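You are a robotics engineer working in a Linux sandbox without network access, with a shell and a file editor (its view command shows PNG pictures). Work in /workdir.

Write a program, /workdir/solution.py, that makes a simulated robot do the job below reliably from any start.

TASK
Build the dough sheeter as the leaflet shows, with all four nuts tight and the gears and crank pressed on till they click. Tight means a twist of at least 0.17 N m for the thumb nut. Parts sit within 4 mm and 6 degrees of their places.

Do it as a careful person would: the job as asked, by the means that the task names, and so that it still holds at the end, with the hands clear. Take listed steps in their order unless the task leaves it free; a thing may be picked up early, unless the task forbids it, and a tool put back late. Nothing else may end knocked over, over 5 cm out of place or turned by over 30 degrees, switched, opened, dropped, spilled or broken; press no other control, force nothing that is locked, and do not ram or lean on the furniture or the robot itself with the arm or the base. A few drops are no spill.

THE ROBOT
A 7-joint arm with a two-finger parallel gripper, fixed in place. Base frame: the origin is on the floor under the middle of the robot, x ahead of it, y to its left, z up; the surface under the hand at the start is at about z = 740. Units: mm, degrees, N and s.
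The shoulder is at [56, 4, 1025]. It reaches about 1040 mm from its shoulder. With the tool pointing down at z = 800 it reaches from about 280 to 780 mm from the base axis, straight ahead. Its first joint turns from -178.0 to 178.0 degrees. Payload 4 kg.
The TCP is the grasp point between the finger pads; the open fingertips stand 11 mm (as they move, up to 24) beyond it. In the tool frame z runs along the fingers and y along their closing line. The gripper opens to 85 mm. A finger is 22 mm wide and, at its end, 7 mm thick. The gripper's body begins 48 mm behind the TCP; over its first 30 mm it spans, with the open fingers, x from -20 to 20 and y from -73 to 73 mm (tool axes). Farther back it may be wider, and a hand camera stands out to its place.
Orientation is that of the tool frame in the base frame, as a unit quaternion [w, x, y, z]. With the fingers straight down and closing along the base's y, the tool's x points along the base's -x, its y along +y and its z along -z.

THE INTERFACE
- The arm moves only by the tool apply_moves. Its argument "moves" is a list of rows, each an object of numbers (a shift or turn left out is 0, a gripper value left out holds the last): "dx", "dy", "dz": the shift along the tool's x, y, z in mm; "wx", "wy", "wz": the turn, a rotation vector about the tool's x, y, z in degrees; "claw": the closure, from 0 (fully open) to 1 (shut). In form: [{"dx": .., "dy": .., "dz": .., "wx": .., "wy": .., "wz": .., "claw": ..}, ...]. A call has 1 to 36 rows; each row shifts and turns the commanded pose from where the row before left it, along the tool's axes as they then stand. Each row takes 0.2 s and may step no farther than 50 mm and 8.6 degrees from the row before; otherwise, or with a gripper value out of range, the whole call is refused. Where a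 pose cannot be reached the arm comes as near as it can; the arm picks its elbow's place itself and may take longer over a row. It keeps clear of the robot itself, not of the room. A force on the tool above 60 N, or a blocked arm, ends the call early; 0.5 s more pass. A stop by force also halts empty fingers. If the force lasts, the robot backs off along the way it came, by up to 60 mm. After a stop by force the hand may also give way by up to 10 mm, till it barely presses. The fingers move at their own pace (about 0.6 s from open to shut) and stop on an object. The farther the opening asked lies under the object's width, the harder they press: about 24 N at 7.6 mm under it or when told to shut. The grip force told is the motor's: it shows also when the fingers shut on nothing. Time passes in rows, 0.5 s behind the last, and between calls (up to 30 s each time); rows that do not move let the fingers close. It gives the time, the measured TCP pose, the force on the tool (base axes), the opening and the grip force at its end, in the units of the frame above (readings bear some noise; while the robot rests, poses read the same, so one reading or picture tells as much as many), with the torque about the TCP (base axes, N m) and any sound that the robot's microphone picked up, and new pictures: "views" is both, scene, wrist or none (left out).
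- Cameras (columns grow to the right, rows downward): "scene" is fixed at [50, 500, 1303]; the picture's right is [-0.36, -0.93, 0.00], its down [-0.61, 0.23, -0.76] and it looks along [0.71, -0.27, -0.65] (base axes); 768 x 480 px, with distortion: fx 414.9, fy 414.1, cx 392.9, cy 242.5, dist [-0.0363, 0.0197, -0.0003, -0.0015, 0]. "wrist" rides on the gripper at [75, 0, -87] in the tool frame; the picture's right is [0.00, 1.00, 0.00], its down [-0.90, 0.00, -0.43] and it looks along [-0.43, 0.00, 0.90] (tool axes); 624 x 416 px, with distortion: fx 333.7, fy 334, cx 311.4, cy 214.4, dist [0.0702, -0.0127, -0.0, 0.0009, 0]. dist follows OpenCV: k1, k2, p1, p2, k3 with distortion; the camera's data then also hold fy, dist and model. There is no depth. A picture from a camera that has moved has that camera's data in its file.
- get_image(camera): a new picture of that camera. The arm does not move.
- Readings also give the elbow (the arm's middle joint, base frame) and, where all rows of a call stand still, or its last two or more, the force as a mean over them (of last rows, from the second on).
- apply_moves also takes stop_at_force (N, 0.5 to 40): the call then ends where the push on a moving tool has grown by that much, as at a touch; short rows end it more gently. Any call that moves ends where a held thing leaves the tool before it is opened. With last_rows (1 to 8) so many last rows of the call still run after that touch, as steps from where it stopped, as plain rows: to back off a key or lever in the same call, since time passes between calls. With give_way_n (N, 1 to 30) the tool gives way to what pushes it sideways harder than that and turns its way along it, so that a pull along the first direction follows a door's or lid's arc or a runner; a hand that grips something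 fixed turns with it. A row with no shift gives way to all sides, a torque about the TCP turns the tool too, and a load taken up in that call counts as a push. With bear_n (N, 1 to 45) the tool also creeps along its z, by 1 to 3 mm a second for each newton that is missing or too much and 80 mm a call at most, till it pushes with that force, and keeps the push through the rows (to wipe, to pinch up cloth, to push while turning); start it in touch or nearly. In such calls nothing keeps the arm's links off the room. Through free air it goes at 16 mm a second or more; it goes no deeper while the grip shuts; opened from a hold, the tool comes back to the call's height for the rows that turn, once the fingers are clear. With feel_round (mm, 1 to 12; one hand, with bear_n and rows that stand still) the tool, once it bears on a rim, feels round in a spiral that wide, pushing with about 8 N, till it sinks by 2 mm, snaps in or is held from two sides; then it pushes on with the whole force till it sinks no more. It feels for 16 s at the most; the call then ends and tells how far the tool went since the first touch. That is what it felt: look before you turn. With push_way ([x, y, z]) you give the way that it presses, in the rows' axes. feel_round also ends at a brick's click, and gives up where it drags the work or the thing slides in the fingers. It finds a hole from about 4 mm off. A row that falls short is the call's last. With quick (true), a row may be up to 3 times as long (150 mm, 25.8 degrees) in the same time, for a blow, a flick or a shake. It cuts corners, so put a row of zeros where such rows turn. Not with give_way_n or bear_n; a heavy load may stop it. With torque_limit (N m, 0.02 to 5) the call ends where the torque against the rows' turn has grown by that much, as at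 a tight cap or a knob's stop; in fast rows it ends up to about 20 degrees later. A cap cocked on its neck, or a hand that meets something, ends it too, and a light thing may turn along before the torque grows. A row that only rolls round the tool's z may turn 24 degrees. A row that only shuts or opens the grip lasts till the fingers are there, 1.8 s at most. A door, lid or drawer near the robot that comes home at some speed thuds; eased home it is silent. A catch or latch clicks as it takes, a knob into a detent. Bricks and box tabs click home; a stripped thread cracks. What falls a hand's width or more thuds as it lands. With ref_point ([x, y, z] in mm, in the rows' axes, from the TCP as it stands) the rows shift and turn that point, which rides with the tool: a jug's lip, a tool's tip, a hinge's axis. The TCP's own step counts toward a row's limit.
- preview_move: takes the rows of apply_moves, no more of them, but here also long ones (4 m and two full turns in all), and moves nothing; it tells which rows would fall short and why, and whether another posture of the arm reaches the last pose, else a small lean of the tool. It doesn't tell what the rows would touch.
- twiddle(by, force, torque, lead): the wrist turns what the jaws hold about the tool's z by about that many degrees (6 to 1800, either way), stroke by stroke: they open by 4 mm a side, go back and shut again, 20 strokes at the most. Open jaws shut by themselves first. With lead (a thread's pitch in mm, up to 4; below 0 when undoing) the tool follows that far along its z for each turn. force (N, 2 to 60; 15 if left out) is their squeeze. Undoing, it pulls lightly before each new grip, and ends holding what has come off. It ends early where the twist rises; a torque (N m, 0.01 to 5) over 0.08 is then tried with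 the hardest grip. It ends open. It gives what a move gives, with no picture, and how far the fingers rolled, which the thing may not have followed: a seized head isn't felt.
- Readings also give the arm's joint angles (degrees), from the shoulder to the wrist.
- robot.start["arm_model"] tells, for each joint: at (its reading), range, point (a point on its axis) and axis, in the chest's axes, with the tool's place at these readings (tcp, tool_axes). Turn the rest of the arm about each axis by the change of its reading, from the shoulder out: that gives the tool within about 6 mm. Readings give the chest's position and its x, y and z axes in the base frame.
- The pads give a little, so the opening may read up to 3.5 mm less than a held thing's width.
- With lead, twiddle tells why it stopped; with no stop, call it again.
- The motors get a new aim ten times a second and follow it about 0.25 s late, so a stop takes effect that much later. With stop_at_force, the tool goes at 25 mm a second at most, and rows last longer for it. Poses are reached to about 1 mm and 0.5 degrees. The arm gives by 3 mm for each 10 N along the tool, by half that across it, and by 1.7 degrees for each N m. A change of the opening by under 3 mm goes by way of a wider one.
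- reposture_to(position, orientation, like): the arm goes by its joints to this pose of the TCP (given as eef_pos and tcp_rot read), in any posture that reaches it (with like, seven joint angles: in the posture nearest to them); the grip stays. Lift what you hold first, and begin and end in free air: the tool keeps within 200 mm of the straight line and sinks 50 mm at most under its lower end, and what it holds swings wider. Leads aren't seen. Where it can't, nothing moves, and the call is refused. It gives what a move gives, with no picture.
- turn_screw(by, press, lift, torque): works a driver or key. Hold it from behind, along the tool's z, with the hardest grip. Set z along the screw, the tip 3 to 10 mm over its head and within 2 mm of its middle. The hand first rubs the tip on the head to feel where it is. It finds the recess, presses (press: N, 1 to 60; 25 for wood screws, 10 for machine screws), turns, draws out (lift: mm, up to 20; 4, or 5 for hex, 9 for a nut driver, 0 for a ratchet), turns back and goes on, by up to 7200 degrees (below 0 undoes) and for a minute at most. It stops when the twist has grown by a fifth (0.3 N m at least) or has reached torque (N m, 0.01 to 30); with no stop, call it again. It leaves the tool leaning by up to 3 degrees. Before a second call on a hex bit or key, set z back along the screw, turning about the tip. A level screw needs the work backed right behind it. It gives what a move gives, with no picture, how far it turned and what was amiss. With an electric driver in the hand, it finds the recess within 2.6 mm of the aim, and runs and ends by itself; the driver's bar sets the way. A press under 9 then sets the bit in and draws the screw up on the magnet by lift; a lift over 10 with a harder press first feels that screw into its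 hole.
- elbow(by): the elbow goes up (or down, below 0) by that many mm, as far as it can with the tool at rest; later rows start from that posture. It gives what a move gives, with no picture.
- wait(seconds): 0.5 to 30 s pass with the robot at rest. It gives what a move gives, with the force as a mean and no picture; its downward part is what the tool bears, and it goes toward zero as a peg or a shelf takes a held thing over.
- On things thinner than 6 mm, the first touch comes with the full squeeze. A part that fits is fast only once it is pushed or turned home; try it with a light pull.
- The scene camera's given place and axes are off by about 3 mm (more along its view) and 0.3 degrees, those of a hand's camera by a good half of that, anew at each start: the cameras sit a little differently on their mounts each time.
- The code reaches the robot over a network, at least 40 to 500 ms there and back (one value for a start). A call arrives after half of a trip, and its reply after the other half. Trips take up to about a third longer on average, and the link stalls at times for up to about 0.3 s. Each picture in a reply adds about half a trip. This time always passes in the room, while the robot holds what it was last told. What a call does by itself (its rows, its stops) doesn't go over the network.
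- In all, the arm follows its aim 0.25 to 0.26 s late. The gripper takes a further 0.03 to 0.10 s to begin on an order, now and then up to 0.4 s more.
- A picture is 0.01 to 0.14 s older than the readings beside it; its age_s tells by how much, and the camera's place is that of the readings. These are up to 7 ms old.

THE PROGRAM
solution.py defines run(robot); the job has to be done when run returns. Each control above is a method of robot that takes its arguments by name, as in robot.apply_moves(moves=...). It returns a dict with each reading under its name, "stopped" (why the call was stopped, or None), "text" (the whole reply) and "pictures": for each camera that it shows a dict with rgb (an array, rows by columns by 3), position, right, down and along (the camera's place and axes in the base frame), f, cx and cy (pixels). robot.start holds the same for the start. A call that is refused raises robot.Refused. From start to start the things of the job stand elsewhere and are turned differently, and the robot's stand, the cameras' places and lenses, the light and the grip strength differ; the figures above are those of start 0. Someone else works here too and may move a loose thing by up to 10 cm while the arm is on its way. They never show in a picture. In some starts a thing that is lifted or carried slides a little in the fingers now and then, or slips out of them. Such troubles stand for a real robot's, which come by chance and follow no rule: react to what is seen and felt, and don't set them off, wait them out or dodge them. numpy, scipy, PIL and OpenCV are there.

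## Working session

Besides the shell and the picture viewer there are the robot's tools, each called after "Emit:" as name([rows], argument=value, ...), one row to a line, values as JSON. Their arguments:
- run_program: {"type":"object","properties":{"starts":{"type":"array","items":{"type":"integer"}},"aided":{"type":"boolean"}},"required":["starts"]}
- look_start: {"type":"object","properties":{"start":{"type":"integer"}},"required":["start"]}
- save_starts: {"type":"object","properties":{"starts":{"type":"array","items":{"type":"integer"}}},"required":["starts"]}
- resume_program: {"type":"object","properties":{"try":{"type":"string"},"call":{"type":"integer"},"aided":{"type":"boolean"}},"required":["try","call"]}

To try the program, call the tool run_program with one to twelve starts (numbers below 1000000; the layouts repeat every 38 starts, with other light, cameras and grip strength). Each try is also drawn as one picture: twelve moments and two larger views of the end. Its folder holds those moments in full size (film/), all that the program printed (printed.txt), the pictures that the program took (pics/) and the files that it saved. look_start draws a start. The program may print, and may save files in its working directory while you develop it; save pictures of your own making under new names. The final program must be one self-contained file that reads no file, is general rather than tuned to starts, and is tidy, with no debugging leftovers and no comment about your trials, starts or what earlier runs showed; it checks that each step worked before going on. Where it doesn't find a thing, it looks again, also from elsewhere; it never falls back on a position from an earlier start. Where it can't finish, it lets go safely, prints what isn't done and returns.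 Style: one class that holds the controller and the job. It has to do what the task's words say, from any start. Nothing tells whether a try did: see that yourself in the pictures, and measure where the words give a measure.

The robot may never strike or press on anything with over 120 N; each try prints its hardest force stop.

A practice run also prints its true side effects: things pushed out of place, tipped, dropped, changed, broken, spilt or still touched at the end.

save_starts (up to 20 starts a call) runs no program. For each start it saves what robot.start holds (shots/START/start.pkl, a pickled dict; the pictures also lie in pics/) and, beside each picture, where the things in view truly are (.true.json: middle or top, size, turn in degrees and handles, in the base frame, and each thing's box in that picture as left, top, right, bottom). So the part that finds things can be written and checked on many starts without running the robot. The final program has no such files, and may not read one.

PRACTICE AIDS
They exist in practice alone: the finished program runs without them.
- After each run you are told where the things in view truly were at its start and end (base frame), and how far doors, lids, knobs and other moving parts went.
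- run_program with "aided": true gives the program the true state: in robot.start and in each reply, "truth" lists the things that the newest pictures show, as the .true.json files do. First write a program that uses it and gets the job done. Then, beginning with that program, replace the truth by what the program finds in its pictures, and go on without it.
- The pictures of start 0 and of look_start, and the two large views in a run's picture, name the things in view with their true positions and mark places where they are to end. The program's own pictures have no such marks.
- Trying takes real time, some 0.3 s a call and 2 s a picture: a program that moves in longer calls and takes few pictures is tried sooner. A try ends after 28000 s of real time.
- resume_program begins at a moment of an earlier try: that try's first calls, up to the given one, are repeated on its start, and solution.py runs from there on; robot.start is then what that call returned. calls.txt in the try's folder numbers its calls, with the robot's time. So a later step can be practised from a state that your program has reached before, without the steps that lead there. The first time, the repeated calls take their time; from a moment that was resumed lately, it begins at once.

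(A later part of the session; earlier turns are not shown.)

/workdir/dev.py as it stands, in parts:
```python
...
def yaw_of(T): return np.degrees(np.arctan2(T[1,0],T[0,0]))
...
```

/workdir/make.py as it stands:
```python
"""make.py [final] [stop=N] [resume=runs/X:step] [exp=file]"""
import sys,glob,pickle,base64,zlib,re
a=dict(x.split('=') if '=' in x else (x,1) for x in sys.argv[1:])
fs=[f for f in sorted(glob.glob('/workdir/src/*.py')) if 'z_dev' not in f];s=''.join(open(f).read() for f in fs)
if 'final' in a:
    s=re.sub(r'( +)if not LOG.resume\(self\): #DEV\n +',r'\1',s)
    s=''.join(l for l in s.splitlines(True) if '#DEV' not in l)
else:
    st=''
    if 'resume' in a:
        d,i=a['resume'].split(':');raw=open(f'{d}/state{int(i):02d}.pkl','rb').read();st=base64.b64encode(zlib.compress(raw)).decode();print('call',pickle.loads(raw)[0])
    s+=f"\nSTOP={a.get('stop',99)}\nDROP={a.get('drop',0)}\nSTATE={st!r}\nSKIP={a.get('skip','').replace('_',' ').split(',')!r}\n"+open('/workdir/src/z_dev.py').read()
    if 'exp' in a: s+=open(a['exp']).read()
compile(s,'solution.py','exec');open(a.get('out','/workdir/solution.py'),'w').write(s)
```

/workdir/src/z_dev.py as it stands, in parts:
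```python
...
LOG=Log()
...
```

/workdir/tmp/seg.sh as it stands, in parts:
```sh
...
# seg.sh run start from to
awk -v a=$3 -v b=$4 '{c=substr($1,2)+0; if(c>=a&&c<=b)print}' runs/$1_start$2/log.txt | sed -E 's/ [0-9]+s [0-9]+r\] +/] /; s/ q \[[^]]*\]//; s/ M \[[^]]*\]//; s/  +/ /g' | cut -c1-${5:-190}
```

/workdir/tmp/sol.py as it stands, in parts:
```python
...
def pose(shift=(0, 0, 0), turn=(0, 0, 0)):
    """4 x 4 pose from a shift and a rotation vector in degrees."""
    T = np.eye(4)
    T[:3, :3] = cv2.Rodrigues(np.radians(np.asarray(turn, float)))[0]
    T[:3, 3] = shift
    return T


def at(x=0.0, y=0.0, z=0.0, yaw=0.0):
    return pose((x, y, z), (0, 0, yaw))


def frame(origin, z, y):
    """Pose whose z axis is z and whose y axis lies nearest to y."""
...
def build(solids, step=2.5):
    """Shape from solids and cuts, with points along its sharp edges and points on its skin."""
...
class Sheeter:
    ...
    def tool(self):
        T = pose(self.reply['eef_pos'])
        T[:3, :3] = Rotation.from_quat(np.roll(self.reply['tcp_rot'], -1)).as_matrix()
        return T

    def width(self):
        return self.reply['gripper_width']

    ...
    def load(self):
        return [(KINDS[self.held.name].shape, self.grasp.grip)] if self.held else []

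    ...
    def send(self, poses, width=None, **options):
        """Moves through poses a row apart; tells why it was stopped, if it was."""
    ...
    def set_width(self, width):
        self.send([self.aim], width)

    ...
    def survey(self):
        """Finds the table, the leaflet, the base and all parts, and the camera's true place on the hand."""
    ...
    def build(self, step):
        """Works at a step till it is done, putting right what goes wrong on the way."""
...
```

```bash
cd /workdir; for s in 39 25 21; do echo "== $s"; grep -E "mv 0 " runs/019_start$s/log.txt | sed -E 's/ q \[[^]]*\]//' | cut -c1-420 | tail -4;  grep -B3 -A1 -E "NUT (0|4|-2|-9) " runs/019_start$s/log.txt | grep -v NUT | sed -E 's/ q \[[^]]*\]//' | cut -c1-200 | head -14; done
```

```text
== 39
[349 829s 1278r]    mv 0   [545.7 214.1 922.1] e [0. 0. 0.] 0.0 F [0.5, -0.3, -0.2] M [0.02, 0.01, 0.0] w 34.4 fingers rolled: 150.0 | strokes: 2
[351 842s 1311r]    mv 0   [545.7 214.3 922.6] e [0. 0. 0.] 0.0 F [-0.2, 0.1, -0.5] M [-0.02, 0.02, 0.02] w 36.2 fingers rolled: 150.0 | strokes: 2
[353 853s 1343r]    mv 0   [545.2 214.5 923.1] e [0. 0. 0.] 0.0 F [0.4, 0.7, -0.8] M [-0.01, -0.02, 0.0] w 36.2 fingers rolled: 150.0 | strokes: 2
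[355 870s 1388r]    mv 0   [545.9 214.2 923.1] e [0. 0. 0.] 0.0 F [-0.1, -0.6, -0.3] M [0.0, 0.04, -0.02] w 34.8 fingers rolled: 70.0 | strokes: 3 | stopped: the twist at the wrist rose to the torque asked for
[461 1107s 1760r]    mv 5  stop=10 [545.  214.2 919.5] e [-1.6  0.6 -1.7] 0.5 F [-0.5, -0.7, 0.2] M [0.03, 0.03, -0.01] w 33.5 
[462 1108s 1762r]    mv 1 w0  [546.4 214.2 921.2] e [-0.2  0.6  0. ] 0.5 F [1.6, 0.6, 1.7] M [0.08, 0.01, -0.05] w 23.4 
[463 1110s 1767r]    mv 3   [546.4 214.2 921.2] e [-0.2  0.6  0. ] 0.3 F [1.6, 0.1, 0.6] M [0.05, -0.1, -0.02] w 23.4 
[464 1111s 1772r]    mv 3   [546.3 214.1 921.2] e [-0.3  0.5  0. ] 0.4 F [2.9, 0.5, 1.7] M [0.01, -0.09, -0.05] w 23.4 
--
[468 1116s 1793r]    mv 3   [546.2 213.9 921. ] e [-0.4  0.3 -0.2] 0.3 F [-0.8, -0.4, 4.0] M [-0.15, -0.12, 0.03] w 22.8 
[469 1117s 1799r]    mv 3   [546.2 213.9 921. ] e [-0.4  0.3 -0.2] 0.5 F [1.4, -0.4, 1.8] M [-0.1, -0.15, 0.09] w 22.8 
[470 1118s 1805r]    mv 3   [546.1 214.  921. ] e [-0.5  0.4 -0.2] 0.2 F [-0.3, 0.6, 2.7] M [-0.07, -0.18, -0.09] w 22.8 
[471 1119s 1810r]    mv 3   [546.1 214.  921. ] e [-0.5  0.4 -0.2] 0.2 F [0.1, 0.7, 1.6] M [0.03, 0.0, -0.15] w 22.8 
[472 1121s 1816r]    mv 3   [546.2 214.  921. ] e [-0.4  0.4 -0.2] 0.3 F [-1.0, -0.2, 5.1] M [-0.12, -0.09, -0.01] w 22.8 
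[473 1122s 1821r]    mv 3   [546.2 214.  921. ] e [-0.4  0.4 -0.2] 0.1 F [0.6, 0.4, 2.4] M [-0.04, -0.01, -0.1] w 22.8 
--
[475 1124s 1832r]    mv 3   [546.2 214.  921. ] e [-0.4  0.4 -0.2] 0.3 F [1.5, 1.1, -1.0] M [0.02, 0.1, -0.11] w 22.8 
[476 1126s 1839r]    mv 3   [546.1 214.  921. ] e [-0.5  0.4 -0.2] 0.2 F [0.7, 0.1, 2.6] M [0.03, 0.21, -0.1] w 22.8 
== 25
[448 1215s 1695r]    mv 0   [424.8 210.9 922.9] e [0. 0. 0.] 0.0 F [0.3, -0.3, 0.3] M [-0.01, -0.01, 0.01] w 36.9 fingers rolled: 150.0 | strokes: 2
[450 1227s 1722r]    mv 0   [424.6 210.9 921.9] e [0. 0. 0.] 0.0 F [0.7, 0.3, 0.1] M [0.01, -0.03, 0.03] w 36.9 fingers rolled: 150.0 | strokes: 2
[452 1240s 1751r]    mv 0   [424.7 211.  922.8] e [0. 0. 0.] 0.0 F [1.2, -0.6, 0.6] M [0.02, -0.01, 0.02] w 34.6 fingers rolled: 150.0 | strokes: 2
[454 1258s 1792r]    mv 0   [425.1 210.9 921.8] e [0. 0. 0.] 0.0 F [0.1, 0.5, -0.1] M [-0.01, -0.01, -0.02] w 36.8 fingers rolled: 70.0 | strokes: 3 | stopped: the twist at the wrist rose to the torque asked for
[566 1524s 2152r]    mv 5  stop=10 [425.4 209.9 921.3] e [ 0.2 -0.9  0.2] 0.0 F [-0.4, -0.3, 0.3] M [0.0, 0.01, 0.01] w 33.6 
[567 1525s 2156r]    mv 1 w0  [425.5 211.1 922.1] e [0.3 0.3 1. ] 0.1 F [-1.0, 2.8, 0.1] M [-0.07, -0.06, 0.06] w 23.8 
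[568 1527s 2161r]    mv 3   [425.4 211.1 922.1] e [0.2 0.3 1. ] 0.1 F [-1.9, 2.7, 0.7] M [0.09, 0.07, 0.03] w 23.8 
[569 1528s 2167r]    mv 3   [425.4 211.  922.1] e [0.2 0.2 1. ] 0.1 F [-1.1, 1.6, 0.8] M [0.1, -0.01, -0.03] w 23.8 
--
[573 1535s 2190r]    mv 3   [425.2 210.9 922. ] e [-0.   0.1  0.9] 0.3 F [-1.0, 2.2, 0.5] M [0.04, 0.0, 0.08] w 23.2 
[574 1536s 2196r]    mv 3   [425.1 210.8 922. ] e [-0.1 -0.   0.9] 0.4 F [-2.5, 3.0, 0.3] M [0.03, 0.03, 0.01] w 23.2 
[575 1538s 2203r]    mv 3   [425.1 210.8 922. ] e [-0.1 -0.   0.9] 0.4 F [-2.1, 2.5, 0.1] M [0.04, 0.05, -0.19] w 23.2 
[576 1539s 2209r]    mv 3   [425.1 210.8 922. ] e [-0.1 -0.   0.9] 0.5 F [-3.3, 0.2, -0.8] M [0.01, -0.04, -0.12] w 23.2 
[577 1541s 2215r]    mv 3   [425.2 210.8 922. ] e [-0.  -0.   0.9] 0.6 F [-2.8, 1.0, 0.3] M [0.18, 0.15, -0.1] w 23.2 
[578 1542s 2221r]    mv 3   [425.2 210.9 922. ] e [-0.   0.1  0.9] 0.4 F [-3.9, 1.9, 0.8] M [0.0, 0.01, -0.08] w 23.2 
--
[580 1546s 2234r]    mv 3   [425.1 210.8 922. ] e [-0.1 -0.   0.9] 0.6 F [-2.0, 3.1, 0.7] M [-0.04, -0.13, -0.06] w 23.2 
[581 1547s 2240r]    mv 3   [425.  210.7 922. ] e [-0.2 -0.1  0.9] 0.3 F [-2.0, 2.6, 0.0] M [-0.02, -0.04, -0.09] w 23.2 
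== 21
[484 1212s 1740r]    mv 0   [404.4 213.7 921.3] e [0. 0. 0.] 0.0 F [-0.8, -0.5, -0.3] M [0.02, -0.01, 0.0] w 34.6 fingers rolled: 150.0 | strokes: 2
[486 1224s 1768r]    mv 0   [404.5 213.7 922.3] e [0. 0. 0.] 0.0 F [-0.2, -0.4, 0.0] M [-0.03, 0.0, -0.02] w 35.7 fingers rolled: 150.0 | strokes: 2
[488 1236s 1798r]    mv 0   [403.8 214.7 921.9] e [0. 0. 0.] 0.0 F [-0.6, -0.6, -0.3] M [0.0, 0.01, -0.01] w 37.3 fingers rolled: 150.0 | strokes: 2
[490 1253s 1837r]    mv 0   [404.5 214.5 922.3] e [0. 0. 0.] 0.0 F [0.6, 0.7, -0.1] M [0.02, 0.02, -0.01] w 34.9 fingers rolled: 70.0 | strokes: 3 | stopped: the twist at the wrist rose to the torque asked for
[599 1486s 2166r]    mv 5  stop=10 [405.1 214.2 920.6] e [ 0.7  0.5 -0.5] 0.2 F [-0.3, -0.2, 0.5] M [0.03, 0.0, 0.0] w 33.4 
[600 1488s 2168r]    mv 1 w0  [404.9 214.6 920.8] e [ 0.5  0.9 -0.3] 0.3 F [-0.3, 1.9, -0.2] M [0.08, -0.02, 0.07] w 23.2 
[601 1489s 2172r]    mv 3   [404.9 214.6 920.8] e [ 0.5  0.9 -0.3] 0.4 F [-0.6, 1.7, -0.5] M [0.17, 0.01, 0.03] w 23.2 
[602 1490s 2177r]    mv 3   [404.9 214.6 920.8] e [ 0.5  0.9 -0.3] 0.7 F [-0.9, 2.6, -0.7] M [0.15, 0.06, -0.01] w 23.2 
--
[606 1497s 2196r]    mv 3   [404.9 214.6 920.8] e [ 0.5  0.9 -0.3] 0.7 F [-0.1, 0.1, -2.7] M [0.1, -0.07, 0.19] w 23.2 
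[607 1498s 2201r]    mv 3   [404.9 214.6 920.9] e [ 0.5  0.9 -0.2] 0.5 F [-0.4, 0.9, -4.0] M [-0.05, 0.03, 0.37] w 23.2 
[608 1499s 2205r]    mv 3   [404.8 214.6 921. ] e [ 0.4  0.9 -0.1] 0.2 F [1.7, 0.9, -3.5] M [0.16, 0.06, -0.17] w 22.5 
[609 1501s 2210r]    mv 3   [404.7 214.6 921.1] e [ 0.3  0.9 -0. ] 0.4 F [2.3, 1.5, -2.1] M [-0.16, -0.18, -0.04] w 22.5 
[610 1502s 2215r]    mv 3   [404.6 214.6 921.1] e [ 0.2  0.9 -0. ] 0.5 F [0.0, 0.8, -3.9] M [-0.08, 0.14, -0.1] w 22.5 
[611 1503s 2220r]    mv 3   [404.6 214.6 921.1] e [ 0.2  0.9 -0. ] 0.4 F [-1.1, 2.5, -3.7] M [0.13, -0.1, -0.26] w 22.5 
--
[613 1506s 2230r]    mv 3   [404.8 214.7 921.2] e [0.4 1.  0.1] 0.5 F [-1.7, 2.0, -1.8] M [0.0, 0.14, -0.2] w 22.5 
[614 1507s 2235r]    mv 3   [404.7 214.7 921.2] e [0.3 1.  0.1] 0.6 F [0.4, 3.0, -3.0] M [0.05, -0.14, -0.15] w 22.5 
```

```bash
cd /workdir; ls runs/019_start39 | grep -v -E "^(v|d|state)" ; cat runs/019_start39/printed.txt | tail -5; grep -n twiddle runs/019_start39/calls.txt | head -30
```

```text
calls.txt
film
film.png
log.txt
pics
printed.txt
solution.py
step 20 real 1846 10:cap bar slipped out; 12:thumb nut slipped out; 17:black gear slipped out
327:327 699.4 s twiddle
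329:329 711.4 s twiddle
331:331 723.1 s twiddle
333:333 735.1 s twiddle
335:335 746.8 s twiddle
337:337 758.5 s twiddle
339:339 770.3 s twiddle
341:341 782.3 s twiddle
343:343 794.0 s twiddle
345:345 805.7 s twiddle
347:347 817.6 s twiddle
349:349 829.4 s twiddle
351:351 841.5 s twiddle
353:353 853.0 s twiddle
355:355 869.9 s twiddle
```

```bash
cd /workdir; ls shots/0 shots/0/pics; python3 - <<'E'
import json,glob
for f in glob.glob('shots/0/pics/*.true.json'):
    d=json.load(open(f)); print(f,type(d), len(d))
    L=d if isinstance(d,list) else d.get('things',d)
    for t in L:
        print('  ',str(t)[:230])
E
ls runs | tr '\n' ' ' | cut -c1-1500
```

```text
shots/0:
pics
start.pkl

shots/0/pics:
000_scene.json
000_scene.png
000_scene.true.json
000_wrist.json
000_wrist.png
000_wrist.true.json
shots/0/pics/000_wrist.true.json <class 'dict'> 2
   {'name': 'sheeter base', 'centre': [604.0, 107.0, 821.0], 'size': [210.0, 167.0, 162.0], 'yaw': -94.0, 'tilt': 0, 'foot_top_z': [740.0, 902.0], 'box': [352, 193, 577, 383]}
   {'name': 'slotted cheek', 'centre': [624.0, 306.0, 800.0], 'size': [18.0, 86.0, 120.0], 'yaw': -57.0, 'tilt': 0, 'foot_top_z': [740.0, 860.0], 'box': [558, 241, 647, 349]}
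   {'name': 'cap bar', 'centre': [725.0, 499.0, 748.0], 'size': [18.0, 86.0, 16.0], 'yaw': -107.0, 'tilt': 0, 'foot_top_z': [740.0, 756.0]}
   {'name': 'low bronze bearing', 'centre': [407.0, 404.0, 750.0], 'size': [26.0, 40.0, 20.0], 'yaw': 159.0, 'tilt': 0, 'foot_top_z': [740.0, 760.0]}
   {'name': 'gap block', 'centre': [329.0, 82.0, 761.0], 'size': [26.0, 40.0, 43.0], 'yaw': 30.0, 'tilt': 0, 'foot_top_z': [740.0, 783.0], 'box': [429, 0, 494, 54]}
   {'name': 'top bearing', 'centre': [382.0, 476.0, 757.0], 'size': [26.0, 40.0, 34.0], 'yaw': 146.0, 'tilt': 0, 'foot_top_z': [740.0, 774.0]}
   {'name': 'slotted cheek', 'centre': [545.0, 401.0, 800.0], 'size': [18.0, 86.0, 120.0], 'yaw': -81.0, 'tilt': 0, 'foot_top_z': [740.0, 860.0]}
   {'name': 'cap bar', 'centre': [377.0, 559.0, 748.0], 'size': [18.0, 86.0, 16.0], 'yaw': 123.0, 'tilt': 0, 'foot_top_z': [740.0, 756.0]}
   {'name': 'low bronze bearing', 'centre': [393.0, 112.0, 750.0], 'size': [26.0, 40.0, 20.0], 'yaw': 118.0, 'tilt': 0, 'foot_top_z': [740.0, 760.0], 'box': [451, 72, 492, 119]}
   {'name': 'gap block', 'centre': [476.0, 185.0, 761.0], 'size': [26.0, 40.0, 43.0], 'yaw': -36.0, 'tilt': 0, 'foot_top_z': [740.0, 783.0], 'box': [493, 148, 554, 194]}
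   {'name': 'top bearing', 'centre': [500.0, 585.0, 757.0], 'size': [26.0, 40.0, 34.0], 'yaw': 158.0, 'tilt': 0, 'foot_top_z': [740.0, 774.0]}
   {'name': 'white roller', 'centre': [560.0, -188.0, 766.0], 'size': [40.0, 40.0, 212.0], 'yaw': -180.0, 'tilt': 90, 'foot_top_z': [744.0, 788.0], 'box': [134, 217, 299, 248]}
   {'name': 'steel roller', 'centre': [632.0, -195.0, 766.0], 'size': [40.0, 40.0, 228.0], 'yaw': 180.0, 'tilt': 90, 'foot_top_z': [745.0, 787.0], 'box': [134, 263, 300, 293]}
   {'name': 'feed bridge', 'centre': [400.0, -209.0, 785.0], 'size': [124.0, 64.0, 90.0], 'yaw': -144.0, 'tilt': 0, 'foot_top_z': [740.0, 830.0], 'box': [73, 22, 244, 183]}
   {'name': 'thumb nut', 'centre': [674.0, 428.0, 748.0], 'size': [24.0, 24.0, 17.0], 'yaw': 178.0, 'tilt': 0, 'foot_top_z': [740.0, 757.0]}
   {'name': 'thumb nut', 'centre': [557.0, 472.0, 748.0], 'size': [24.0, 24.0, 17.0], 'yaw': -9.0, 'tilt': 0, 'foot_top_z': [740.0, 757.0]}
shots/0/pics/000_scene.true.json <class 'dict'> 2
   {'name': 'sheeter base', 'centre': [604.0, 107.0, 821.0], 'size': [210.0, 167.0, 162.0], 'yaw': -94.0, 'tilt': 0, 'foot_top_z': [740.0, 902.0], 'box': [414, 155, 540, 280]}
   {'name': 'slotted cheek', 'centre': [624.0, 306.0, 800.0], 'size': [18.0, 86.0, 120.0], 'yaw': -57.0, 'tilt': 0, 'foot_top_z': [740.0, 860.0], 'box': [359, 203, 402, 272]}
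   {'name': 'cap bar', 'centre': [725.0, 499.0, 748.0], 'size': [18.0, 86.0, 16.0], 'yaw': -107.0, 'tilt': 0, 'foot_top_z': [740.0, 756.0], 'box': [268, 233, 284, 267]}
   {'name': 'low bronze bearing', 'centre': [407.0, 404.0, 750.0], 'size': [26.0, 40.0, 20.0], 'yaw': 159.0, 'tilt': 0, 'foot_top_z': [740.0, 760.0], 'box': [355, 350, 382, 371]}
   {'name': 'gap block', 'centre': [329.0, 82.0, 761.0], 'size': [26.0, 40.0, 43.0], 'yaw': 30.0, 'tilt': 0, 'foot_top_z': [740.0, 783.0], 'box': [556, 313, 588, 352]}
   {'name': 'top bearing', 'centre': [382.0, 476.0, 757.0], 'size': [26.0, 40.0, 34.0], 'yaw': 146.0, 'tilt': 0, 'foot_top_z': [740.0, 774.0], 'box': [311, 370, 344, 403]}
   {'name': 'slotted cheek', 'centre': [545.0, 401.0, 800.0], 'size': [18.0, 86.0, 120.0], 'yaw': -81.0, 'tilt': 0, 'foot_top_z': [740.0, 860.0], 'box': [325, 237, 361, 319]}
   {'name': 'cap bar', 'centre': [377.0, 559.0, 748.0], 'size': [18.0, 86.0, 16.0], 'yaw': 123.0, 'tilt': 0, 'foot_top_z': [740.0, 756.0], 'box': [246, 388, 298, 436]}
   {'name': 'low bronze bearing', 'centre': [393.0, 112.0, 750.0], 'size': [26.0, 40.0, 20.0], 'yaw': 118.0, 'tilt': 0, 'foot_top_z': [740.0, 760.0], 'box': [517, 301, 547, 328]}
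   {'name': 'gap block', 'centre': [476.0, 185.0, 761.0], 'size': [26.0, 40.0, 43.0], 'yaw': -36.0, 'tilt': 0, 'foot_top_z': [740.0, 783.0], 'box': [459, 272, 485, 303]}
   {'name': 'top bearing', 'centre': [500.0, 585.0, 757.0], 'size': [26.0, 40.0, 34.0], 'yaw': 158.0, 'tilt': 0, 'foot_top_z': [740.0, 774.0], 'box': [225, 333, 259, 359]}
   {'name': 'white roller', 'centre': [560.0, -188.0, 766.0], 'size': [40.0, 40.0, 212.0], 'yaw': -180.0, 'tilt': 90, 'foot_top_z': [744.0, 788.0], 'box': [562, 201, 641, 232]}
   {'name': 'steel roller', 'centre': [632.0, -195.0, 766.0], 'size': [40.0, 40.0, 228.0], 'yaw': 180.0, 'tilt': 90, 'foot_top_z': [745.0, 787.0], 'box': [541, 185, 622, 214]}
   {'name': 'feed bridge', 'centre': [400.0, -209.0, 785.0], 'size': [124.0, 64.0, 90.0], 'yaw': -144.0, 'tilt': 0, 'foot_top_z': [740.0, 830.0], 'box': [628, 214, 723, 291]}
   {'name': 'thumb nut', 'centre': [674.0, 428.0, 748.0], 'size': [24.0, 24.0, 17.0], 'yaw': 178.0, 'tilt': 0, 'foot_top_z': [740.0, 757.0], 'box': [309, 250, 322, 262]}
   {'name': 'thumb nut', 'centre': [557.0, 472.0, 748.0], 'size': [24.0, 24.0, 17.0], 'yaw': -9.0, 'tilt': 0, 'foot_top_z': [740.0, 757.0], 'box': [298, 296, 313, 311]}
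003_start8 004_start8 005_start8 006_start8 007_start8 008_start0 009_start0 009_start11 009_start12 009_start13 009_start14 009_start2 009_start26 009_start29 009_start31 009_start35 009_start4 009_start5 010_start8 011_start26 012_start8 013_start8 014_start8 015_start0 015_start13 015_start4 015_start8 016_start12 016_start13 016_start2 016_start31 016_start35 016_start4 017_start0 017_start11 017_start15 017_start16 017_start20 017_start26 017_start29 017_start31 017_start33 017_start36 017_start37 017_start9 018_start1 018_start10 018_start14 018_start17 018_start3 018_start47 018_start5 018_start58 018_start6 018_start7 018_start74 018_start75 019_start18 019_start19 019_start21 019_start22 019_start23 019_start24 019_start25 019_start27 019_start28 019_start30 019_start39 019_start96 
```

```bash
cd /workdir; cp -r src src_v4
cat > tmp/exp_nut.py <<'E'

def experiment(me):
    truth=[t for t in me.robot.start['truth'] if t['name']=='thumb nut'] if isinstance(me.robot.start['truth'],list) else [t for t in me.robot.start['truth']['things'] if t['name']=='thumb nut']
    def nuts():
        L=me.reply.get('truth');L=L if isinstance(L,list) else (L or {}).get('things',[])
        return [(t['centre'][2],t['yaw']) for t in L if t['name']=='thumb nut' and t['centre'][2]>850]
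    me.survey()
    loose=me.loose
    known=[t for t in loose() if t.name=='thumb nut' and min(np.linalg.norm(t.pose[:2,3]-u['centre'][:2]) for u in truth)>20]
    me.loose=lambda:[t for t in loose() if not any(t is k for k in known)]
    def tw(tag,**kw):
        me.reply=me.robot.twiddle(**kw);me.aim=me.tool()
        LOG('TW',tag,kw,nuts(),' | '.join(l for l in me.reply['text'].split('\n') if l.startswith(('fingers','strokes','stopped','heard'))))
    def tighten(step,seat):
        centred = at(z=2) @ seat @ me.grasp.pose
        def recentre():
            start = frame(centred[:3, 3], centred[:3, 2], me.aim[:3, 1]);turn = me.reply['joint angles'][6] - 75
            me.send([start @ at(yaw=turn * share) for share in np.linspace(0, 1, int(abs(turn) / 22) + 2)])
        for _ in range(24):
            recentre();tw('run',by=150,force=15,torque=0.25,lead=1)
            if 'torque asked for' in me.reply['text']: break
        if step is me.steps[12]:
            for t in (.25,.25,.25,.3,.35,.4,.5,.6,.8,1.0,1.3):
                recentre();tw('more',by=60,force=15,torque=t,lead=1)
        else:
            recentre();me.set_width(0);A=me.aim;LOG('GRIP',nuts(),me.width(),me.reply['finger_force'])
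            for a in (0,3,6,9,12,16,20,25,30,25,20,15,10,5,0,-10,-20,-30,-45):
                me.send([A@at(yaw=a)]);ms=[]
                for _ in range(3):
                    me.reply=me.robot.wait(seconds=0.6);ms.append(me.reply['moment'][2])
                LOG('NUT',a,round(yaw_of(inv(A)@me.tool()),1),ms,nuts(),me.width(),'crack' in me.reply['text'])
            LOG(me.reply['text'][:900])
            me.set_width(34)
        return True
    me.tighten=tighten
    for i in (0,10,12,13):
        LOG.i=i;LOG('STEP',i);me.build(me.steps[i])
E
python3 make.py exp=tmp/exp_nut.py; grep -n "truth" tmp/*.py lib*.py dev.py | head
```

```text
tmp/exp_nut.py:3:    truth=[t for t in me.robot.start['truth'] if t['name']=='thumb nut'] if isinstance(me.robot.start['truth'],list) else [t for t in me.robot.start['truth']['things'] if t['name']=='thumb nut']
tmp/exp_nut.py:5:        L=me.reply.get('truth');L=L if isinstance(L,list) else (L or {}).get('things',[])
tmp/exp_nut.py:9:    known=[t for t in loose() if t.name=='thumb nut' and min(np.linalg.norm(t.pose[:2,3]-u['centre'][:2]) for u in truth)>20]
```

Emit:
run_program(starts=[39,25,21,24,8], aided=true)

```text
start 39: the program ran to its end; ended at 94 s after 42 calls; force stops 0; side effects: sh cheek0 is still touched; picture: runs/020_start39/film.png
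truly, at the start (base frame, mm): sheeter base middle [540.0, 132.0, 821.0], turned -95.0 degrees; slotted cheek middle [584.0, 311.0, 800.0], turned -98.0 degrees; cap bar middle [734.0, 448.0, 748.0], turned 102.0 degrees; low bronze bearing middle [665.0, 664.0, 750.0], turned 150.0 degrees; gap block middle [377.0, 644.0, 761.0], turned -130.0 degrees; top bearing middle [370.0, 432.0, 757.0], turned -178.0 degrees; slotted cheek middle [599.0, 409.0, 800.0], turned -103.0 degrees; cap bar middle [441.0, 339.0, 748.0], turned -87.0 degrees; low bronze bearing middle [641.0, 563.0, 750.0], turned -165.0 degrees; gap block middle [394.0, 236.0, 761.0], turned 75.0 degrees; top bearing middle [703.0, 180.0, 757.0], turned -72.0 degrees; white roller middle [560.0, -188.0, 766.0], turned -180.0 degrees; steel roller middle [631.0, -195.0, 766.0], turned 180.0 degrees; feed bridge middle [439.0, -240.0, 785.0], turned -100.0 degrees; thumb nut middle [513.0, 453.0, 748.0], turned 134.0 degrees; thumb nut middle [431.0, 428.0, 748.0], turned 112.0 degrees
truly, at the end (base frame, mm): sheeter base middle [540.0, 132.0, 821.0], turned -95.0 degrees; slotted cheek middle [578.0, 212.0, 979.0], turned -95.0 degrees; cap bar middle [734.0, 448.0, 748.0], turned 102.0 degrees; low bronze bearing middle [665.0, 664.0, 750.0], turned 150.0 degrees; gap block middle [377.0, 644.0, 761.0], turned -130.0 degrees; top bearing middle [370.0, 432.0, 757.0], turned -178.0 degrees; slotted cheek middle [599.0, 409.0, 800.0], turned -103.0 degrees; cap bar middle [441.0, 339.0, 748.0], turned -87.0 degrees; low bronze bearing middle [641.0, 563.0, 750.0], turned -165.0 degrees; gap block middle [394.0, 236.0, 761.0], turned 75.0 degrees; top bearing middle [703.0, 180.0, 757.0],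 turned -72.0 degrees; white roller middle [560.0, -188.0, 766.0], turned -180.0 degrees; steel roller middle [631.0, -195.0, 766.0], turned 180.0 degrees; feed bridge middle [439.0, -240.0, 785.0], turned -100.0 degrees; thumb nut middle [513.0, 453.0, 748.0], turned 134.0 degrees; thumb nut middle [431.0, 428.0, 748.0], turned 112.0 degrees
^^^^^^^^^^^^^^^^^^^^^^^^^^^^^^^^^^^^^^^^^^^^^^^^^^^^^^^^^^^^^^^^^^^^^^^^^^^^^^^^^^^^^^^^^^^^^^^^^^^^^^^^^^^^^^^^^^^^^^^^^^^^^^^^^^^^^^^^^^^^^^^^^^^^^^^^^^^^^^^^^^^^^^^^^^^^^^^^^^^
AttributeError: Can't get local object 'experiment.<locals>.<lambda>'

step 0 real 114

start 25: the program ran to its end; ended at 113 s after 42 calls; force stops 0; side effects: sh cheek0 is still touched; picture: runs/020_start25/film.png
truly, at the start (base frame, mm): sheeter base middle [423.0, 129.0, 821.0], turned -92.0 degrees; slotted cheek middle [601.0, 324.0, 800.0], turned -94.0 degrees; cap bar middle [678.0, 428.0, 748.0], turned -1.0 degrees; low bronze bearing middle [429.0, 494.0, 750.0], turned 55.0 degrees; gap block middle [568.0, 91.0, 761.0], turned -141.0 degrees; top bearing middle [422.0, 277.0, 757.0], turned 60.0 degrees; slotted cheek middle [607.0, 408.0, 800.0], turned -102.0 degrees; cap bar middle [468.0, 425.0, 748.0], turned 81.0 degrees; low bronze bearing middle [480.0, 607.0, 750.0], turned 70.0 degrees; gap block middle [759.0, 530.0, 761.0], turned 56.0 degrees; top bearing middle [430.0, 371.0, 757.0], turned -176.0 degrees; white roller middle [560.0, -188.0, 766.0], turned -180.0 degrees; steel roller middle [632.0, -195.0, 766.0], turned 180.0 degrees; feed bridge middle [393.0, -290.0, 785.0], turned -94.0 degrees; thumb nut middle [341.0, 541.0, 748.0], turned -27.0 degrees; thumb nut middle [524.0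, 541.0, 748.0], turned -103.0 degrees
truly, at the end (base frame, mm): sheeter base middle [423.0, 129.0, 821.0], turned -92.0 degrees; slotted cheek middle [454.0, 210.0, 978.0], turned -92.0 degrees; cap bar middle [678.0, 428.0, 748.0], turned -1.0 degrees; low bronze bearing middle [429.0, 494.0, 750.0], turned 55.0 degrees; gap block middle [568.0, 91.0, 761.0], turned -141.0 degrees; top bearing middle [422.0, 277.0, 757.0], turned 60.0 degrees; slotted cheek middle [607.0, 408.0, 800.0], turned -102.0 degrees; cap bar middle [468.0, 425.0, 748.0], turned 81.0 degrees; low bronze bearing middle [480.0, 607.0, 750.0], turned 70.0 degrees; gap block middle [759.0, 530.0, 761.0], turned 56.0 degrees; top bearing middle [430.0, 371.0, 757.0], turned -176.0 degrees; white roller middle [560.0, -188.0, 766.0], turned -180.0 degrees; steel roller middle [632.0, -195.0, 766.0], turned 180.0 degrees; feed bridge middle [393.0, -290.0, 785.0], turned -94.0 degrees; thumb nut middle [341.0, 541.0, 748.0], turned -27.0 degrees; thumb nut middle [524.0, 541.0, 748.0], turned -103.0 degrees
^^^^^^^^^^^^^^^^^^^^^^^^^^^^^^^^^^^^^^^^^^^^^^^^^^^^^^^^^^^^^^^^^^^^^^^^^^^^^^^^^^^^^^^^^^^^^^^^^^^^^^^^^^^^^^^^^^^^^^^^^^^^^^^^^^^^^^^^^^^^^^^^^^^^^^^^^^^^^^^^^^^^^^^^^^^^^^^^^^^
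AttributeError: Can't get local object 'experiment.<locals>.<lambda>'

step 0 real 134

start 21: the program ran to its end; ended at 108 s after 41 calls; force stops 0; side effects: sh cheek0 is still touched; picture: runs/020_start21/film.png
truly, at the start (base frame, mm): sheeter base middle [401.0, 132.0, 821.0], turned -93.0 degrees; slotted cheek middle [419.0, 295.0, 800.0], turned -126.0 degrees; cap bar middle [500.0, 664.0, 748.0], turned -93.0 degrees; low bronze bearing middle [234.0, 241.0, 750.0], turned 141.0 degrees; gap block middle [329.0, 483.0, 761.0], turned 12.0 degrees; top bearing middle [270.0, 695.0, 757.0], turned -113.0 degrees; slotted cheek middle [524.0, 376.0, 800.0], turned -99.0 degrees; cap bar middle [535.0, 575.0, 748.0], turned -126.0 degrees; low bronze bearing middle [447.0, 449.0, 750.0], turned 37.0 degrees; gap block middle [373.0, 384.0, 761.0], turned -72.0 degrees; top bearing middle [544.0, 227.0, 757.0], turned -135.0 degrees; white roller middle [460.0, -138.0, 766.0], turned -180.0 degrees; steel roller middle [531.0, -145.0, 766.0], turned 180.0 degrees; feed bridge middle [330.0, -202.0, 785.0], turned -169.0 degrees; thumb nut middle [496.0, 319.0, 748.0], turned 94.0 degrees; thumb nut middle [643.0, 513.0, 748.0], turned 21.0 degrees
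truly, at the end (base frame, mm): sheeter base middle [401.0, 132.0, 821.0], turned -93.0 degrees; slotted cheek middle [433.0, 212.0, 978.0], turned -93.0 degrees; cap bar middle [500.0, 664.0, 748.0], turned -93.0 degrees; low bronze bearing middle [234.0, 241.0, 750.0], turned 141.0 degrees; gap block middle [329.0, 483.0, 761.0], turned 12.0 degrees; top bearing middle [270.0, 695.0, 757.0], turned -113.0 degrees; slotted cheek middle [524.0, 376.0, 800.0], turned -99.0 degrees; cap bar middle [535.0, 575.0, 748.0], turned -126.0 degrees; low bronze bearing middle [447.0, 449.0, 750.0], turned 37.0 degrees; gap block middle [373.0, 384.0, 761.0], turned -72.0 degrees; top bearing middle [544.0, 227.0, 757.0], turned -135.0 degrees; white roller middle [460.0, -138.0, 766.0], turned -180.0 degrees; steel roller middle [531.0, -145.0, 766.0], turned 180.0 degrees; feed bridge middle [330.0, -202.0, 785.0], turned -169.0 degrees; thumb nut middle [496.0, 319.0, 748.0], turned 94.0 degrees; thumb nut middle [643.0, 513.0, 748.0], turned 21.0 degrees
^^^^^^^^^^^^^^^^^^^^^^^^^^^^^^^^^^^^^^^^^^^^^^^^^^^^^^^^^^^^^^^^^^^^^^^^^^^^^^^^^^^^^^^^^^^^^^^^^^^^^^^^^^^^^^^^^^^^^^^^^^^^^^^^^^^^^^^^^^^^^^^^^^^^^^^^^^^^^^^^^^^^^^^^^^^^^^^^^^^
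AttributeError: Can't get local object 'experiment.<locals>.<lambda>'

step 0 real 129

start 24: the program ran to its end; ended at 105 s after 41 calls; force stops 0; side effects: sh cheek0 is still touched; picture: runs/020_start24/film.png
truly, at the start (base frame, mm): sheeter base middle [456.0, 143.0, 821.0], turned 17.0 degrees; slotted cheek middle [528.0, 297.0, 800.0], turned -115.0 degrees; cap bar middle [444.0, 412.0, 748.0], turned -170.0 degrees; low bronze bearing middle [367.0, 506.0, 750.0], turned 153.0 degrees; gap block middle [647.0, 105.0, 761.0], turned 161.0 degrees; top bearing middle [523.0, 406.0, 757.0], turned -80.0 degrees; slotted cheek middle [675.0, 300.0, 800.0], turned -77.0 degrees; cap bar middle [479.0, 630.0, 748.0], turned 3.0 degrees; low bronze bearing middle [589.0, 596.0, 750.0], turned 58.0 degrees; gap block middle [426.0, 319.0, 761.0], turned 153.0 degrees; top bearing middle [356.0, 569.0, 757.0], turned -179.0 degrees; white roller middle [560.0, -188.0, 766.0], turned -180.0 degrees; steel roller middle [631.0, -195.0, 766.0], turned 180.0 degrees; feed bridge middle [441.0, -279.0, 785.0], turned 64.0 degrees; thumb nut middle [364.0, 333.0, 748.0], turned -11.0 degrees; thumb nut middle [415.0, 592.0, 748.0], turned -31.0 degrees
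truly, at the end (base frame, mm): sheeter base middle [456.0, 143.0, 821.0], turned 17.0 degrees; slotted cheek middle [370.0, 145.0, 977.0], turned -163.0 degrees; cap bar middle [444.0, 412.0, 748.0], turned -170.0 degrees; low bronze bearing middle [367.0, 506.0, 750.0], turned 153.0 degrees; gap block middle [647.0, 105.0, 761.0], turned 161.0 degrees; top bearing middle [523.0, 406.0, 757.0], turned -80.0 degrees; slotted cheek middle [675.0, 300.0, 800.0], turned -77.0 degrees; cap bar middle [479.0, 630.0, 748.0], turned 3.0 degrees; low bronze bearing middle [589.0, 596.0, 750.0], turned 58.0 degrees; gap block middle [426.0, 319.0, 761.0], turned 153.0 degrees; top bearing middle [356.0, 569.0, 757.0], turned -179.0 degrees; white roller middle [560.0, -188.0, 766.0], turned -180.0 degrees; steel roller middle [631.0, -195.0, 766.0], turned 180.0 degrees; feed bridge middle [441.0, -279.0, 785.0], turned 64.0 degrees; thumb nut middle [364.0, 333.0, 748.0], turned -11.0 degrees; thumb nut middle [415.0, 592.0, 748.0], turned -31.0 degrees
^^^^^^^^^^^^^^^^^^^^^^^^^^^^^^^^^^^^^^^^^^^^^^^^^^^^^^^^^^^^^^^^^^^^^^^^^^^^^^^^^^^^^^^^^^^^^^^^^^^^^^^^^^^^^^^^^^^^^^^^^^^^^^^^^^^^^^^^^^^^^^^^^^^^^^^^^^^^^^^^^^^^^^^^^^^^^^^^^^^
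AttributeError: Can't get local object 'experiment.<locals>.<lambda>'

step 0 real 134

start 8: the program ran to its end; ended at 104 s after 41 calls; force stops 0; side effects: sh cheek0 is still touched; picture: runs/020_start8/film.png
truly, at the start (base frame, mm): sheeter base middle [397.0, 49.0, 821.0], turned -95.0 degrees; slotted cheek middle [567.0, 114.0, 800.0], turned -83.0 degrees; cap bar middle [700.0, 275.0, 748.0], turned 9.0 degrees; low bronze bearing middle [319.0, 433.0, 750.0], turned 126.0 degrees; gap block middle [510.0, 524.0, 761.0], turned -131.0 degrees; top bearing middle [255.0, 397.0, 757.0], turned 79.0 degrees; slotted cheek middle [529.0, 247.0, 800.0], turned -76.0 degrees; cap bar middle [503.0, 327.0, 748.0], turned -94.0 degrees; low bronze bearing middle [378.0, 247.0, 750.0], turned -175.0 degrees; gap block middle [254.0, 237.0, 761.0], turned 110.0 degrees; top bearing middle [514.0, 436.0, 757.0], turned -113.0 degrees; white roller middle [460.0, -288.0, 766.0], turned -180.0 degrees; steel roller middle [532.0, -295.0, 766.0], turned 180.0 degrees; feed bridge middle [337.0, -353.0, 785.0], turned -42.0 degrees; thumb nut middle [652.0, 382.0, 748.0], turned 105.0 degrees; thumb nut middle [359.0, 494.0, 748.0], turned 5.0 degrees
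truly, at the end (base frame, mm): sheeter base middle [397.0, 49.0, 821.0], turned -95.0 degrees; slotted cheek middle [432.0, 128.0, 979.0], turned -95.0 degrees; cap bar middle [700.0, 275.0, 748.0], turned 9.0 degrees; low bronze bearing middle [319.0, 433.0, 750.0], turned 126.0 degrees; gap block middle [510.0, 524.0, 761.0], turned -131.0 degrees; top bearing middle [255.0, 397.0, 757.0], turned 79.0 degrees; slotted cheek middle [529.0, 247.0, 800.0], turned -76.0 degrees; cap bar middle [503.0, 327.0, 748.0], turned -94.0 degrees; low bronze bearing middle [378.0, 247.0, 750.0], turned -175.0 degrees; gap block middle [254.0, 237.0, 761.0], turned 110.0 degrees; top bearing middle [514.0, 436.0, 757.0], turned -113.0 degrees; white roller middle [460.0, -288.0, 766.0], turned -180.0 degrees; steel roller middle [532.0, -295.0, 766.0], turned 180.0 degrees; feed bridge middle [337.0, -353.0, 785.0], turned -42.0 degrees; thumb nut middle [652.0, 382.0, 748.0], turned 105.0 degrees; thumb nut middle [359.0, 494.0, 748.0], turned 5.0 degrees
^^^^^^^^^^^^^^^^^^^^^^^^^^^^^^^^^^^^^^^^^^^^^^^^^^^^^^^^^^^^^^^^^^^^^^^^^^^^^^^^^^^^^^^^^^^^^^^^^^^^^^^^^^^^^^^^^^^^^^^^^^^^^^^^^^^^^^^^^^^^^^^^^^^^^^^^^^^^^^^^^^^^^^^^^^^^^^^^^^^
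AttributeError: Can't get local object 'experiment.<locals>.<lambda>'

step 0 real 128
```

```bash
cd /workdir; sed -i 's/^    me.survey()$/    LOG.dump=lambda *a:None;me.survey()/' tmp/exp_nut.py; python3 make.py exp=tmp/exp_nut.py
```

```text
(no output)
```

Emit:
run_program(starts=[39,25,21,24], aided=true)

```text
start 39: the program ran to its end; ended at 775 s after 263 calls; force stops 0; side effects: none; picture: runs/021_start39/film.png
truly, at the start (base frame, mm): sheeter base middle [540.0, 132.0, 821.0], turned -95.0 degrees; slotted cheek middle [584.0, 311.0, 800.0], turned -98.0 degrees; cap bar middle [734.0, 448.0, 748.0], turned 102.0 degrees; low bronze bearing middle [665.0, 664.0, 750.0], turned 150.0 degrees; gap block middle [377.0, 644.0, 761.0], turned -130.0 degrees; top bearing middle [370.0, 432.0, 757.0], turned -178.0 degrees; slotted cheek middle [599.0, 409.0, 800.0], turned -103.0 degrees; cap bar middle [441.0, 339.0, 748.0], turned -87.0 degrees; low bronze bearing middle [641.0, 563.0, 750.0], turned -165.0 degrees; gap block middle [394.0, 236.0, 761.0], turned 75.0 degrees; top bearing middle [703.0, 180.0, 757.0], turned -72.0 degrees; white roller middle [560.0, -188.0, 766.0], turned -180.0 degrees; steel roller middle [631.0, -195.0, 766.0], turned 180.0 degrees; feed bridge middle [439.0, -240.0, 785.0], turned -100.0 degrees; thumb nut middle [513.0, 453.0, 748.0], turned 134.0 degrees; thumb nut middle [431.0, 428.0, 748.0], turned 112.0 degrees
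truly, at the end (base frame, mm): sheeter base middle [540.0, 133.0, 821.0], turned -95.0 degrees; slotted cheek middle [576.0, 212.0, 817.0], turned -95.0 degrees; cap bar middle [734.0, 448.0, 748.0], turned 102.0 degrees; low bronze bearing middle [665.0, 664.0, 750.0], turned 150.0 degrees; gap block middle [377.0, 644.0, 761.0], turned -130.0 degrees; top bearing middle [370.0, 432.0, 757.0], turned -178.0 degrees; slotted cheek middle [599.0, 409.0, 800.0], turned -103.0 degrees; cap bar middle [576.0, 212.0, 885.0], turned -95.0 degrees; low bronze bearing middle [641.0, 563.0, 750.0], turned -165.0 degrees; gap block middle [394.0, 236.0, 761.0], turned 75.0 degrees; top bearing middle [703.0, 180.0, 757.0], turned -72.0 degrees; white roller middle [560.0, -188.0, 766.0], turned -180.0 degrees; steel roller middle [631.0, -195.0, 766.0], turned 180.0 degrees; feed bridge middle [439.0, -240.0, 785.0], turned -100.0 degrees; thumb nut middle [545.0, 215.0, 901.0], turned 99.0 degrees; thumb nut middle [605.0, 210.0, 902.0], turned 140.0 degrees
step 13 real 850

start 25: the program ran to its end; ended at 876 s after 261 calls; force stops 0; side effects: none; picture: runs/021_start25/film.png
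truly, at the start (base frame, mm): sheeter base middle [423.0, 129.0, 821.0], turned -92.0 degrees; slotted cheek middle [601.0, 324.0, 800.0], turned -94.0 degrees; cap bar middle [678.0, 428.0, 748.0], turned -1.0 degrees; low bronze bearing middle [429.0, 494.0, 750.0], turned 55.0 degrees; gap block middle [568.0, 91.0, 761.0], turned -141.0 degrees; top bearing middle [422.0, 277.0, 757.0], turned 60.0 degrees; slotted cheek middle [607.0, 408.0, 800.0], turned -102.0 degrees; cap bar middle [468.0, 425.0, 748.0], turned 81.0 degrees; low bronze bearing middle [480.0, 607.0, 750.0], turned 70.0 degrees; gap block middle [759.0, 530.0, 761.0], turned 56.0 degrees; top bearing middle [430.0, 371.0, 757.0], turned -176.0 degrees; white roller middle [560.0, -188.0, 766.0], turned -180.0 degrees; steel roller middle [632.0, -195.0, 766.0], turned 180.0 degrees; feed bridge middle [393.0, -290.0, 785.0], turned -94.0 degrees; thumb nut middle [341.0, 541.0, 748.0], turned -27.0 degrees; thumb nut middle [524.0, 541.0, 748.0], turned -103.0 degrees
truly, at the end (base frame, mm): sheeter base middle [421.0, 130.0, 821.0], turned -91.0 degrees; slotted cheek middle [450.0, 211.0, 817.0], turned -91.0 degrees; cap bar middle [678.0, 428.0, 748.0], turned -1.0 degrees; low bronze bearing middle [429.0, 494.0, 750.0], turned 55.0 degrees; gap block middle [568.0, 91.0, 761.0], turned -141.0 degrees; top bearing middle [422.0, 277.0, 757.0], turned 60.0 degrees; slotted cheek middle [607.0, 408.0, 800.0], turned -102.0 degrees; cap bar middle [451.0, 211.0, 885.0], turned -91.0 degrees; low bronze bearing middle [480.0, 607.0, 750.0], turned 70.0 degrees; gap block middle [759.0, 530.0, 761.0], turned 56.0 degrees; top bearing middle [430.0, 371.0, 757.0], turned -176.0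 degrees; white roller middle [560.0, -188.0, 766.0], turned -180.0 degrees; steel roller middle [632.0, -195.0, 766.0], turned 180.0 degrees; feed bridge middle [393.0, -290.0, 785.0], turned -94.0 degrees; thumb nut middle [421.0, 212.0, 901.0], turned -105.0 degrees; thumb nut middle [481.0, 211.0, 901.0], turned -112.0 degrees
step 13 real 948

start 21: the program ran to its end; ended at 920 s after 295 calls; force stops 0; side effects: none; picture: runs/021_start21/film.png
truly, at the start (base frame, mm): sheeter base middle [401.0, 132.0, 821.0], turned -93.0 degrees; slotted cheek middle [419.0, 295.0, 800.0], turned -126.0 degrees; cap bar middle [500.0, 664.0, 748.0], turned -93.0 degrees; low bronze bearing middle [234.0, 241.0, 750.0], turned 141.0 degrees; gap block middle [329.0, 483.0, 761.0], turned 12.0 degrees; top bearing middle [270.0, 695.0, 757.0], turned -113.0 degrees; slotted cheek middle [524.0, 376.0, 800.0], turned -99.0 degrees; cap bar middle [535.0, 575.0, 748.0], turned -126.0 degrees; low bronze bearing middle [447.0, 449.0, 750.0], turned 37.0 degrees; gap block middle [373.0, 384.0, 761.0], turned -72.0 degrees; top bearing middle [544.0, 227.0, 757.0], turned -135.0 degrees; white roller middle [460.0, -138.0, 766.0], turned -180.0 degrees; steel roller middle [531.0, -145.0, 766.0], turned 180.0 degrees; feed bridge middle [330.0, -202.0, 785.0], turned -169.0 degrees; thumb nut middle [496.0, 319.0, 748.0], turned 94.0 degrees; thumb nut middle [643.0, 513.0, 748.0], turned 21.0 degrees
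truly, at the end (base frame, mm): sheeter base middle [400.0, 132.0, 821.0], turned -93.0 degrees; slotted cheek middle [432.0, 214.0, 817.0], turned -93.0 degrees; cap bar middle [500.0, 664.0, 748.0], turned -93.0 degrees; low bronze bearing middle [234.0, 241.0, 750.0], turned 141.0 degrees; gap block middle [329.0, 483.0, 761.0], turned 12.0 degrees; top bearing middle [270.0, 695.0, 757.0], turned -113.0 degrees; slotted cheek middle [524.0, 376.0, 800.0], turned -99.0 degrees; cap bar middle [432.0, 212.0, 885.0], turned -93.0 degrees; low bronze bearing middle [447.0, 449.0, 750.0], turned 37.0 degrees; gap block middle [373.0, 384.0, 761.0], turned -72.0 degrees; top bearing middle [544.0, 227.0, 757.0], turned -135.0 degrees; white roller middle [460.0, -138.0, 766.0], turned -180.0 degrees; steel roller middle [531.0, -145.0, 766.0], turned 180.0 degrees; feed bridge middle [330.0, -202.0, 785.0], turned -169.0 degrees; thumb nut middle [403.0, 214.0, 901.0], turned -152.0 degrees; thumb nut middle [463.0, 211.0, 901.0], turned -22.0 degrees
step 13 real 975

start 24: the program ran to its end; ended at 821 s after 260 calls; force stops 0; side effects: none; picture: runs/021_start24/film.png
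truly, at the start (base frame, mm): sheeter base middle [456.0, 143.0, 821.0], turned 17.0 degrees; slotted cheek middle [528.0, 297.0, 800.0], turned -115.0 degrees; cap bar middle [444.0, 412.0, 748.0], turned -170.0 degrees; low bronze bearing middle [367.0, 506.0, 750.0], turned 153.0 degrees; gap block middle [647.0, 105.0, 761.0], turned 161.0 degrees; top bearing middle [523.0, 406.0, 757.0], turned -80.0 degrees; slotted cheek middle [675.0, 300.0, 800.0], turned -77.0 degrees; cap bar middle [479.0, 630.0, 748.0], turned 3.0 degrees; low bronze bearing middle [589.0, 596.0, 750.0], turned 58.0 degrees; gap block middle [426.0, 319.0, 761.0], turned 153.0 degrees; top bearing middle [356.0, 569.0, 757.0], turned -179.0 degrees; white roller middle [560.0, -188.0, 766.0], turned -180.0 degrees; steel roller middle [631.0, -195.0, 766.0], turned 180.0 degrees; feed bridge middle [441.0, -279.0, 785.0], turned 64.0 degrees; thumb nut middle [364.0, 333.0, 748.0], turned -11.0 degrees; thumb nut middle [415.0, 592.0, 748.0], turned -31.0 degrees
truly, at the end (base frame, mm): sheeter base middle [455.0, 143.0, 821.0], turned 18.0 degrees; slotted cheek middle [368.0, 146.0, 817.0], turned -162.0 degrees; cap bar middle [369.0, 145.0, 885.0], turned -162.0 degrees; low bronze bearing middle [367.0, 506.0, 750.0], turned 153.0 degrees; gap block middle [647.0, 105.0, 761.0], turned 161.0 degrees; top bearing middle [523.0, 406.0, 757.0], turned -80.0 degrees; slotted cheek middle [675.0, 300.0, 800.0], turned -77.0 degrees; cap bar middle [479.0, 630.0, 748.0], turned 3.0 degrees; low bronze bearing middle [589.0, 596.0, 750.0], turned 58.0 degrees; gap block middle [426.0, 319.0, 761.0], turned 153.0 degrees; top bearing middle [356.0, 569.0, 757.0], turned -179.0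 degrees; white roller middle [560.0, -188.0, 766.0], turned -180.0 degrees; steel roller middle [631.0, -195.0, 766.0], turned 180.0 degrees; feed bridge middle [441.0, -279.0, 785.0], turned 64.0 degrees; thumb nut middle [377.0, 117.0, 901.0], turned -92.0 degrees; thumb nut middle [359.0, 174.0, 901.0], turned -63.0 degrees
step 13 real 896
```

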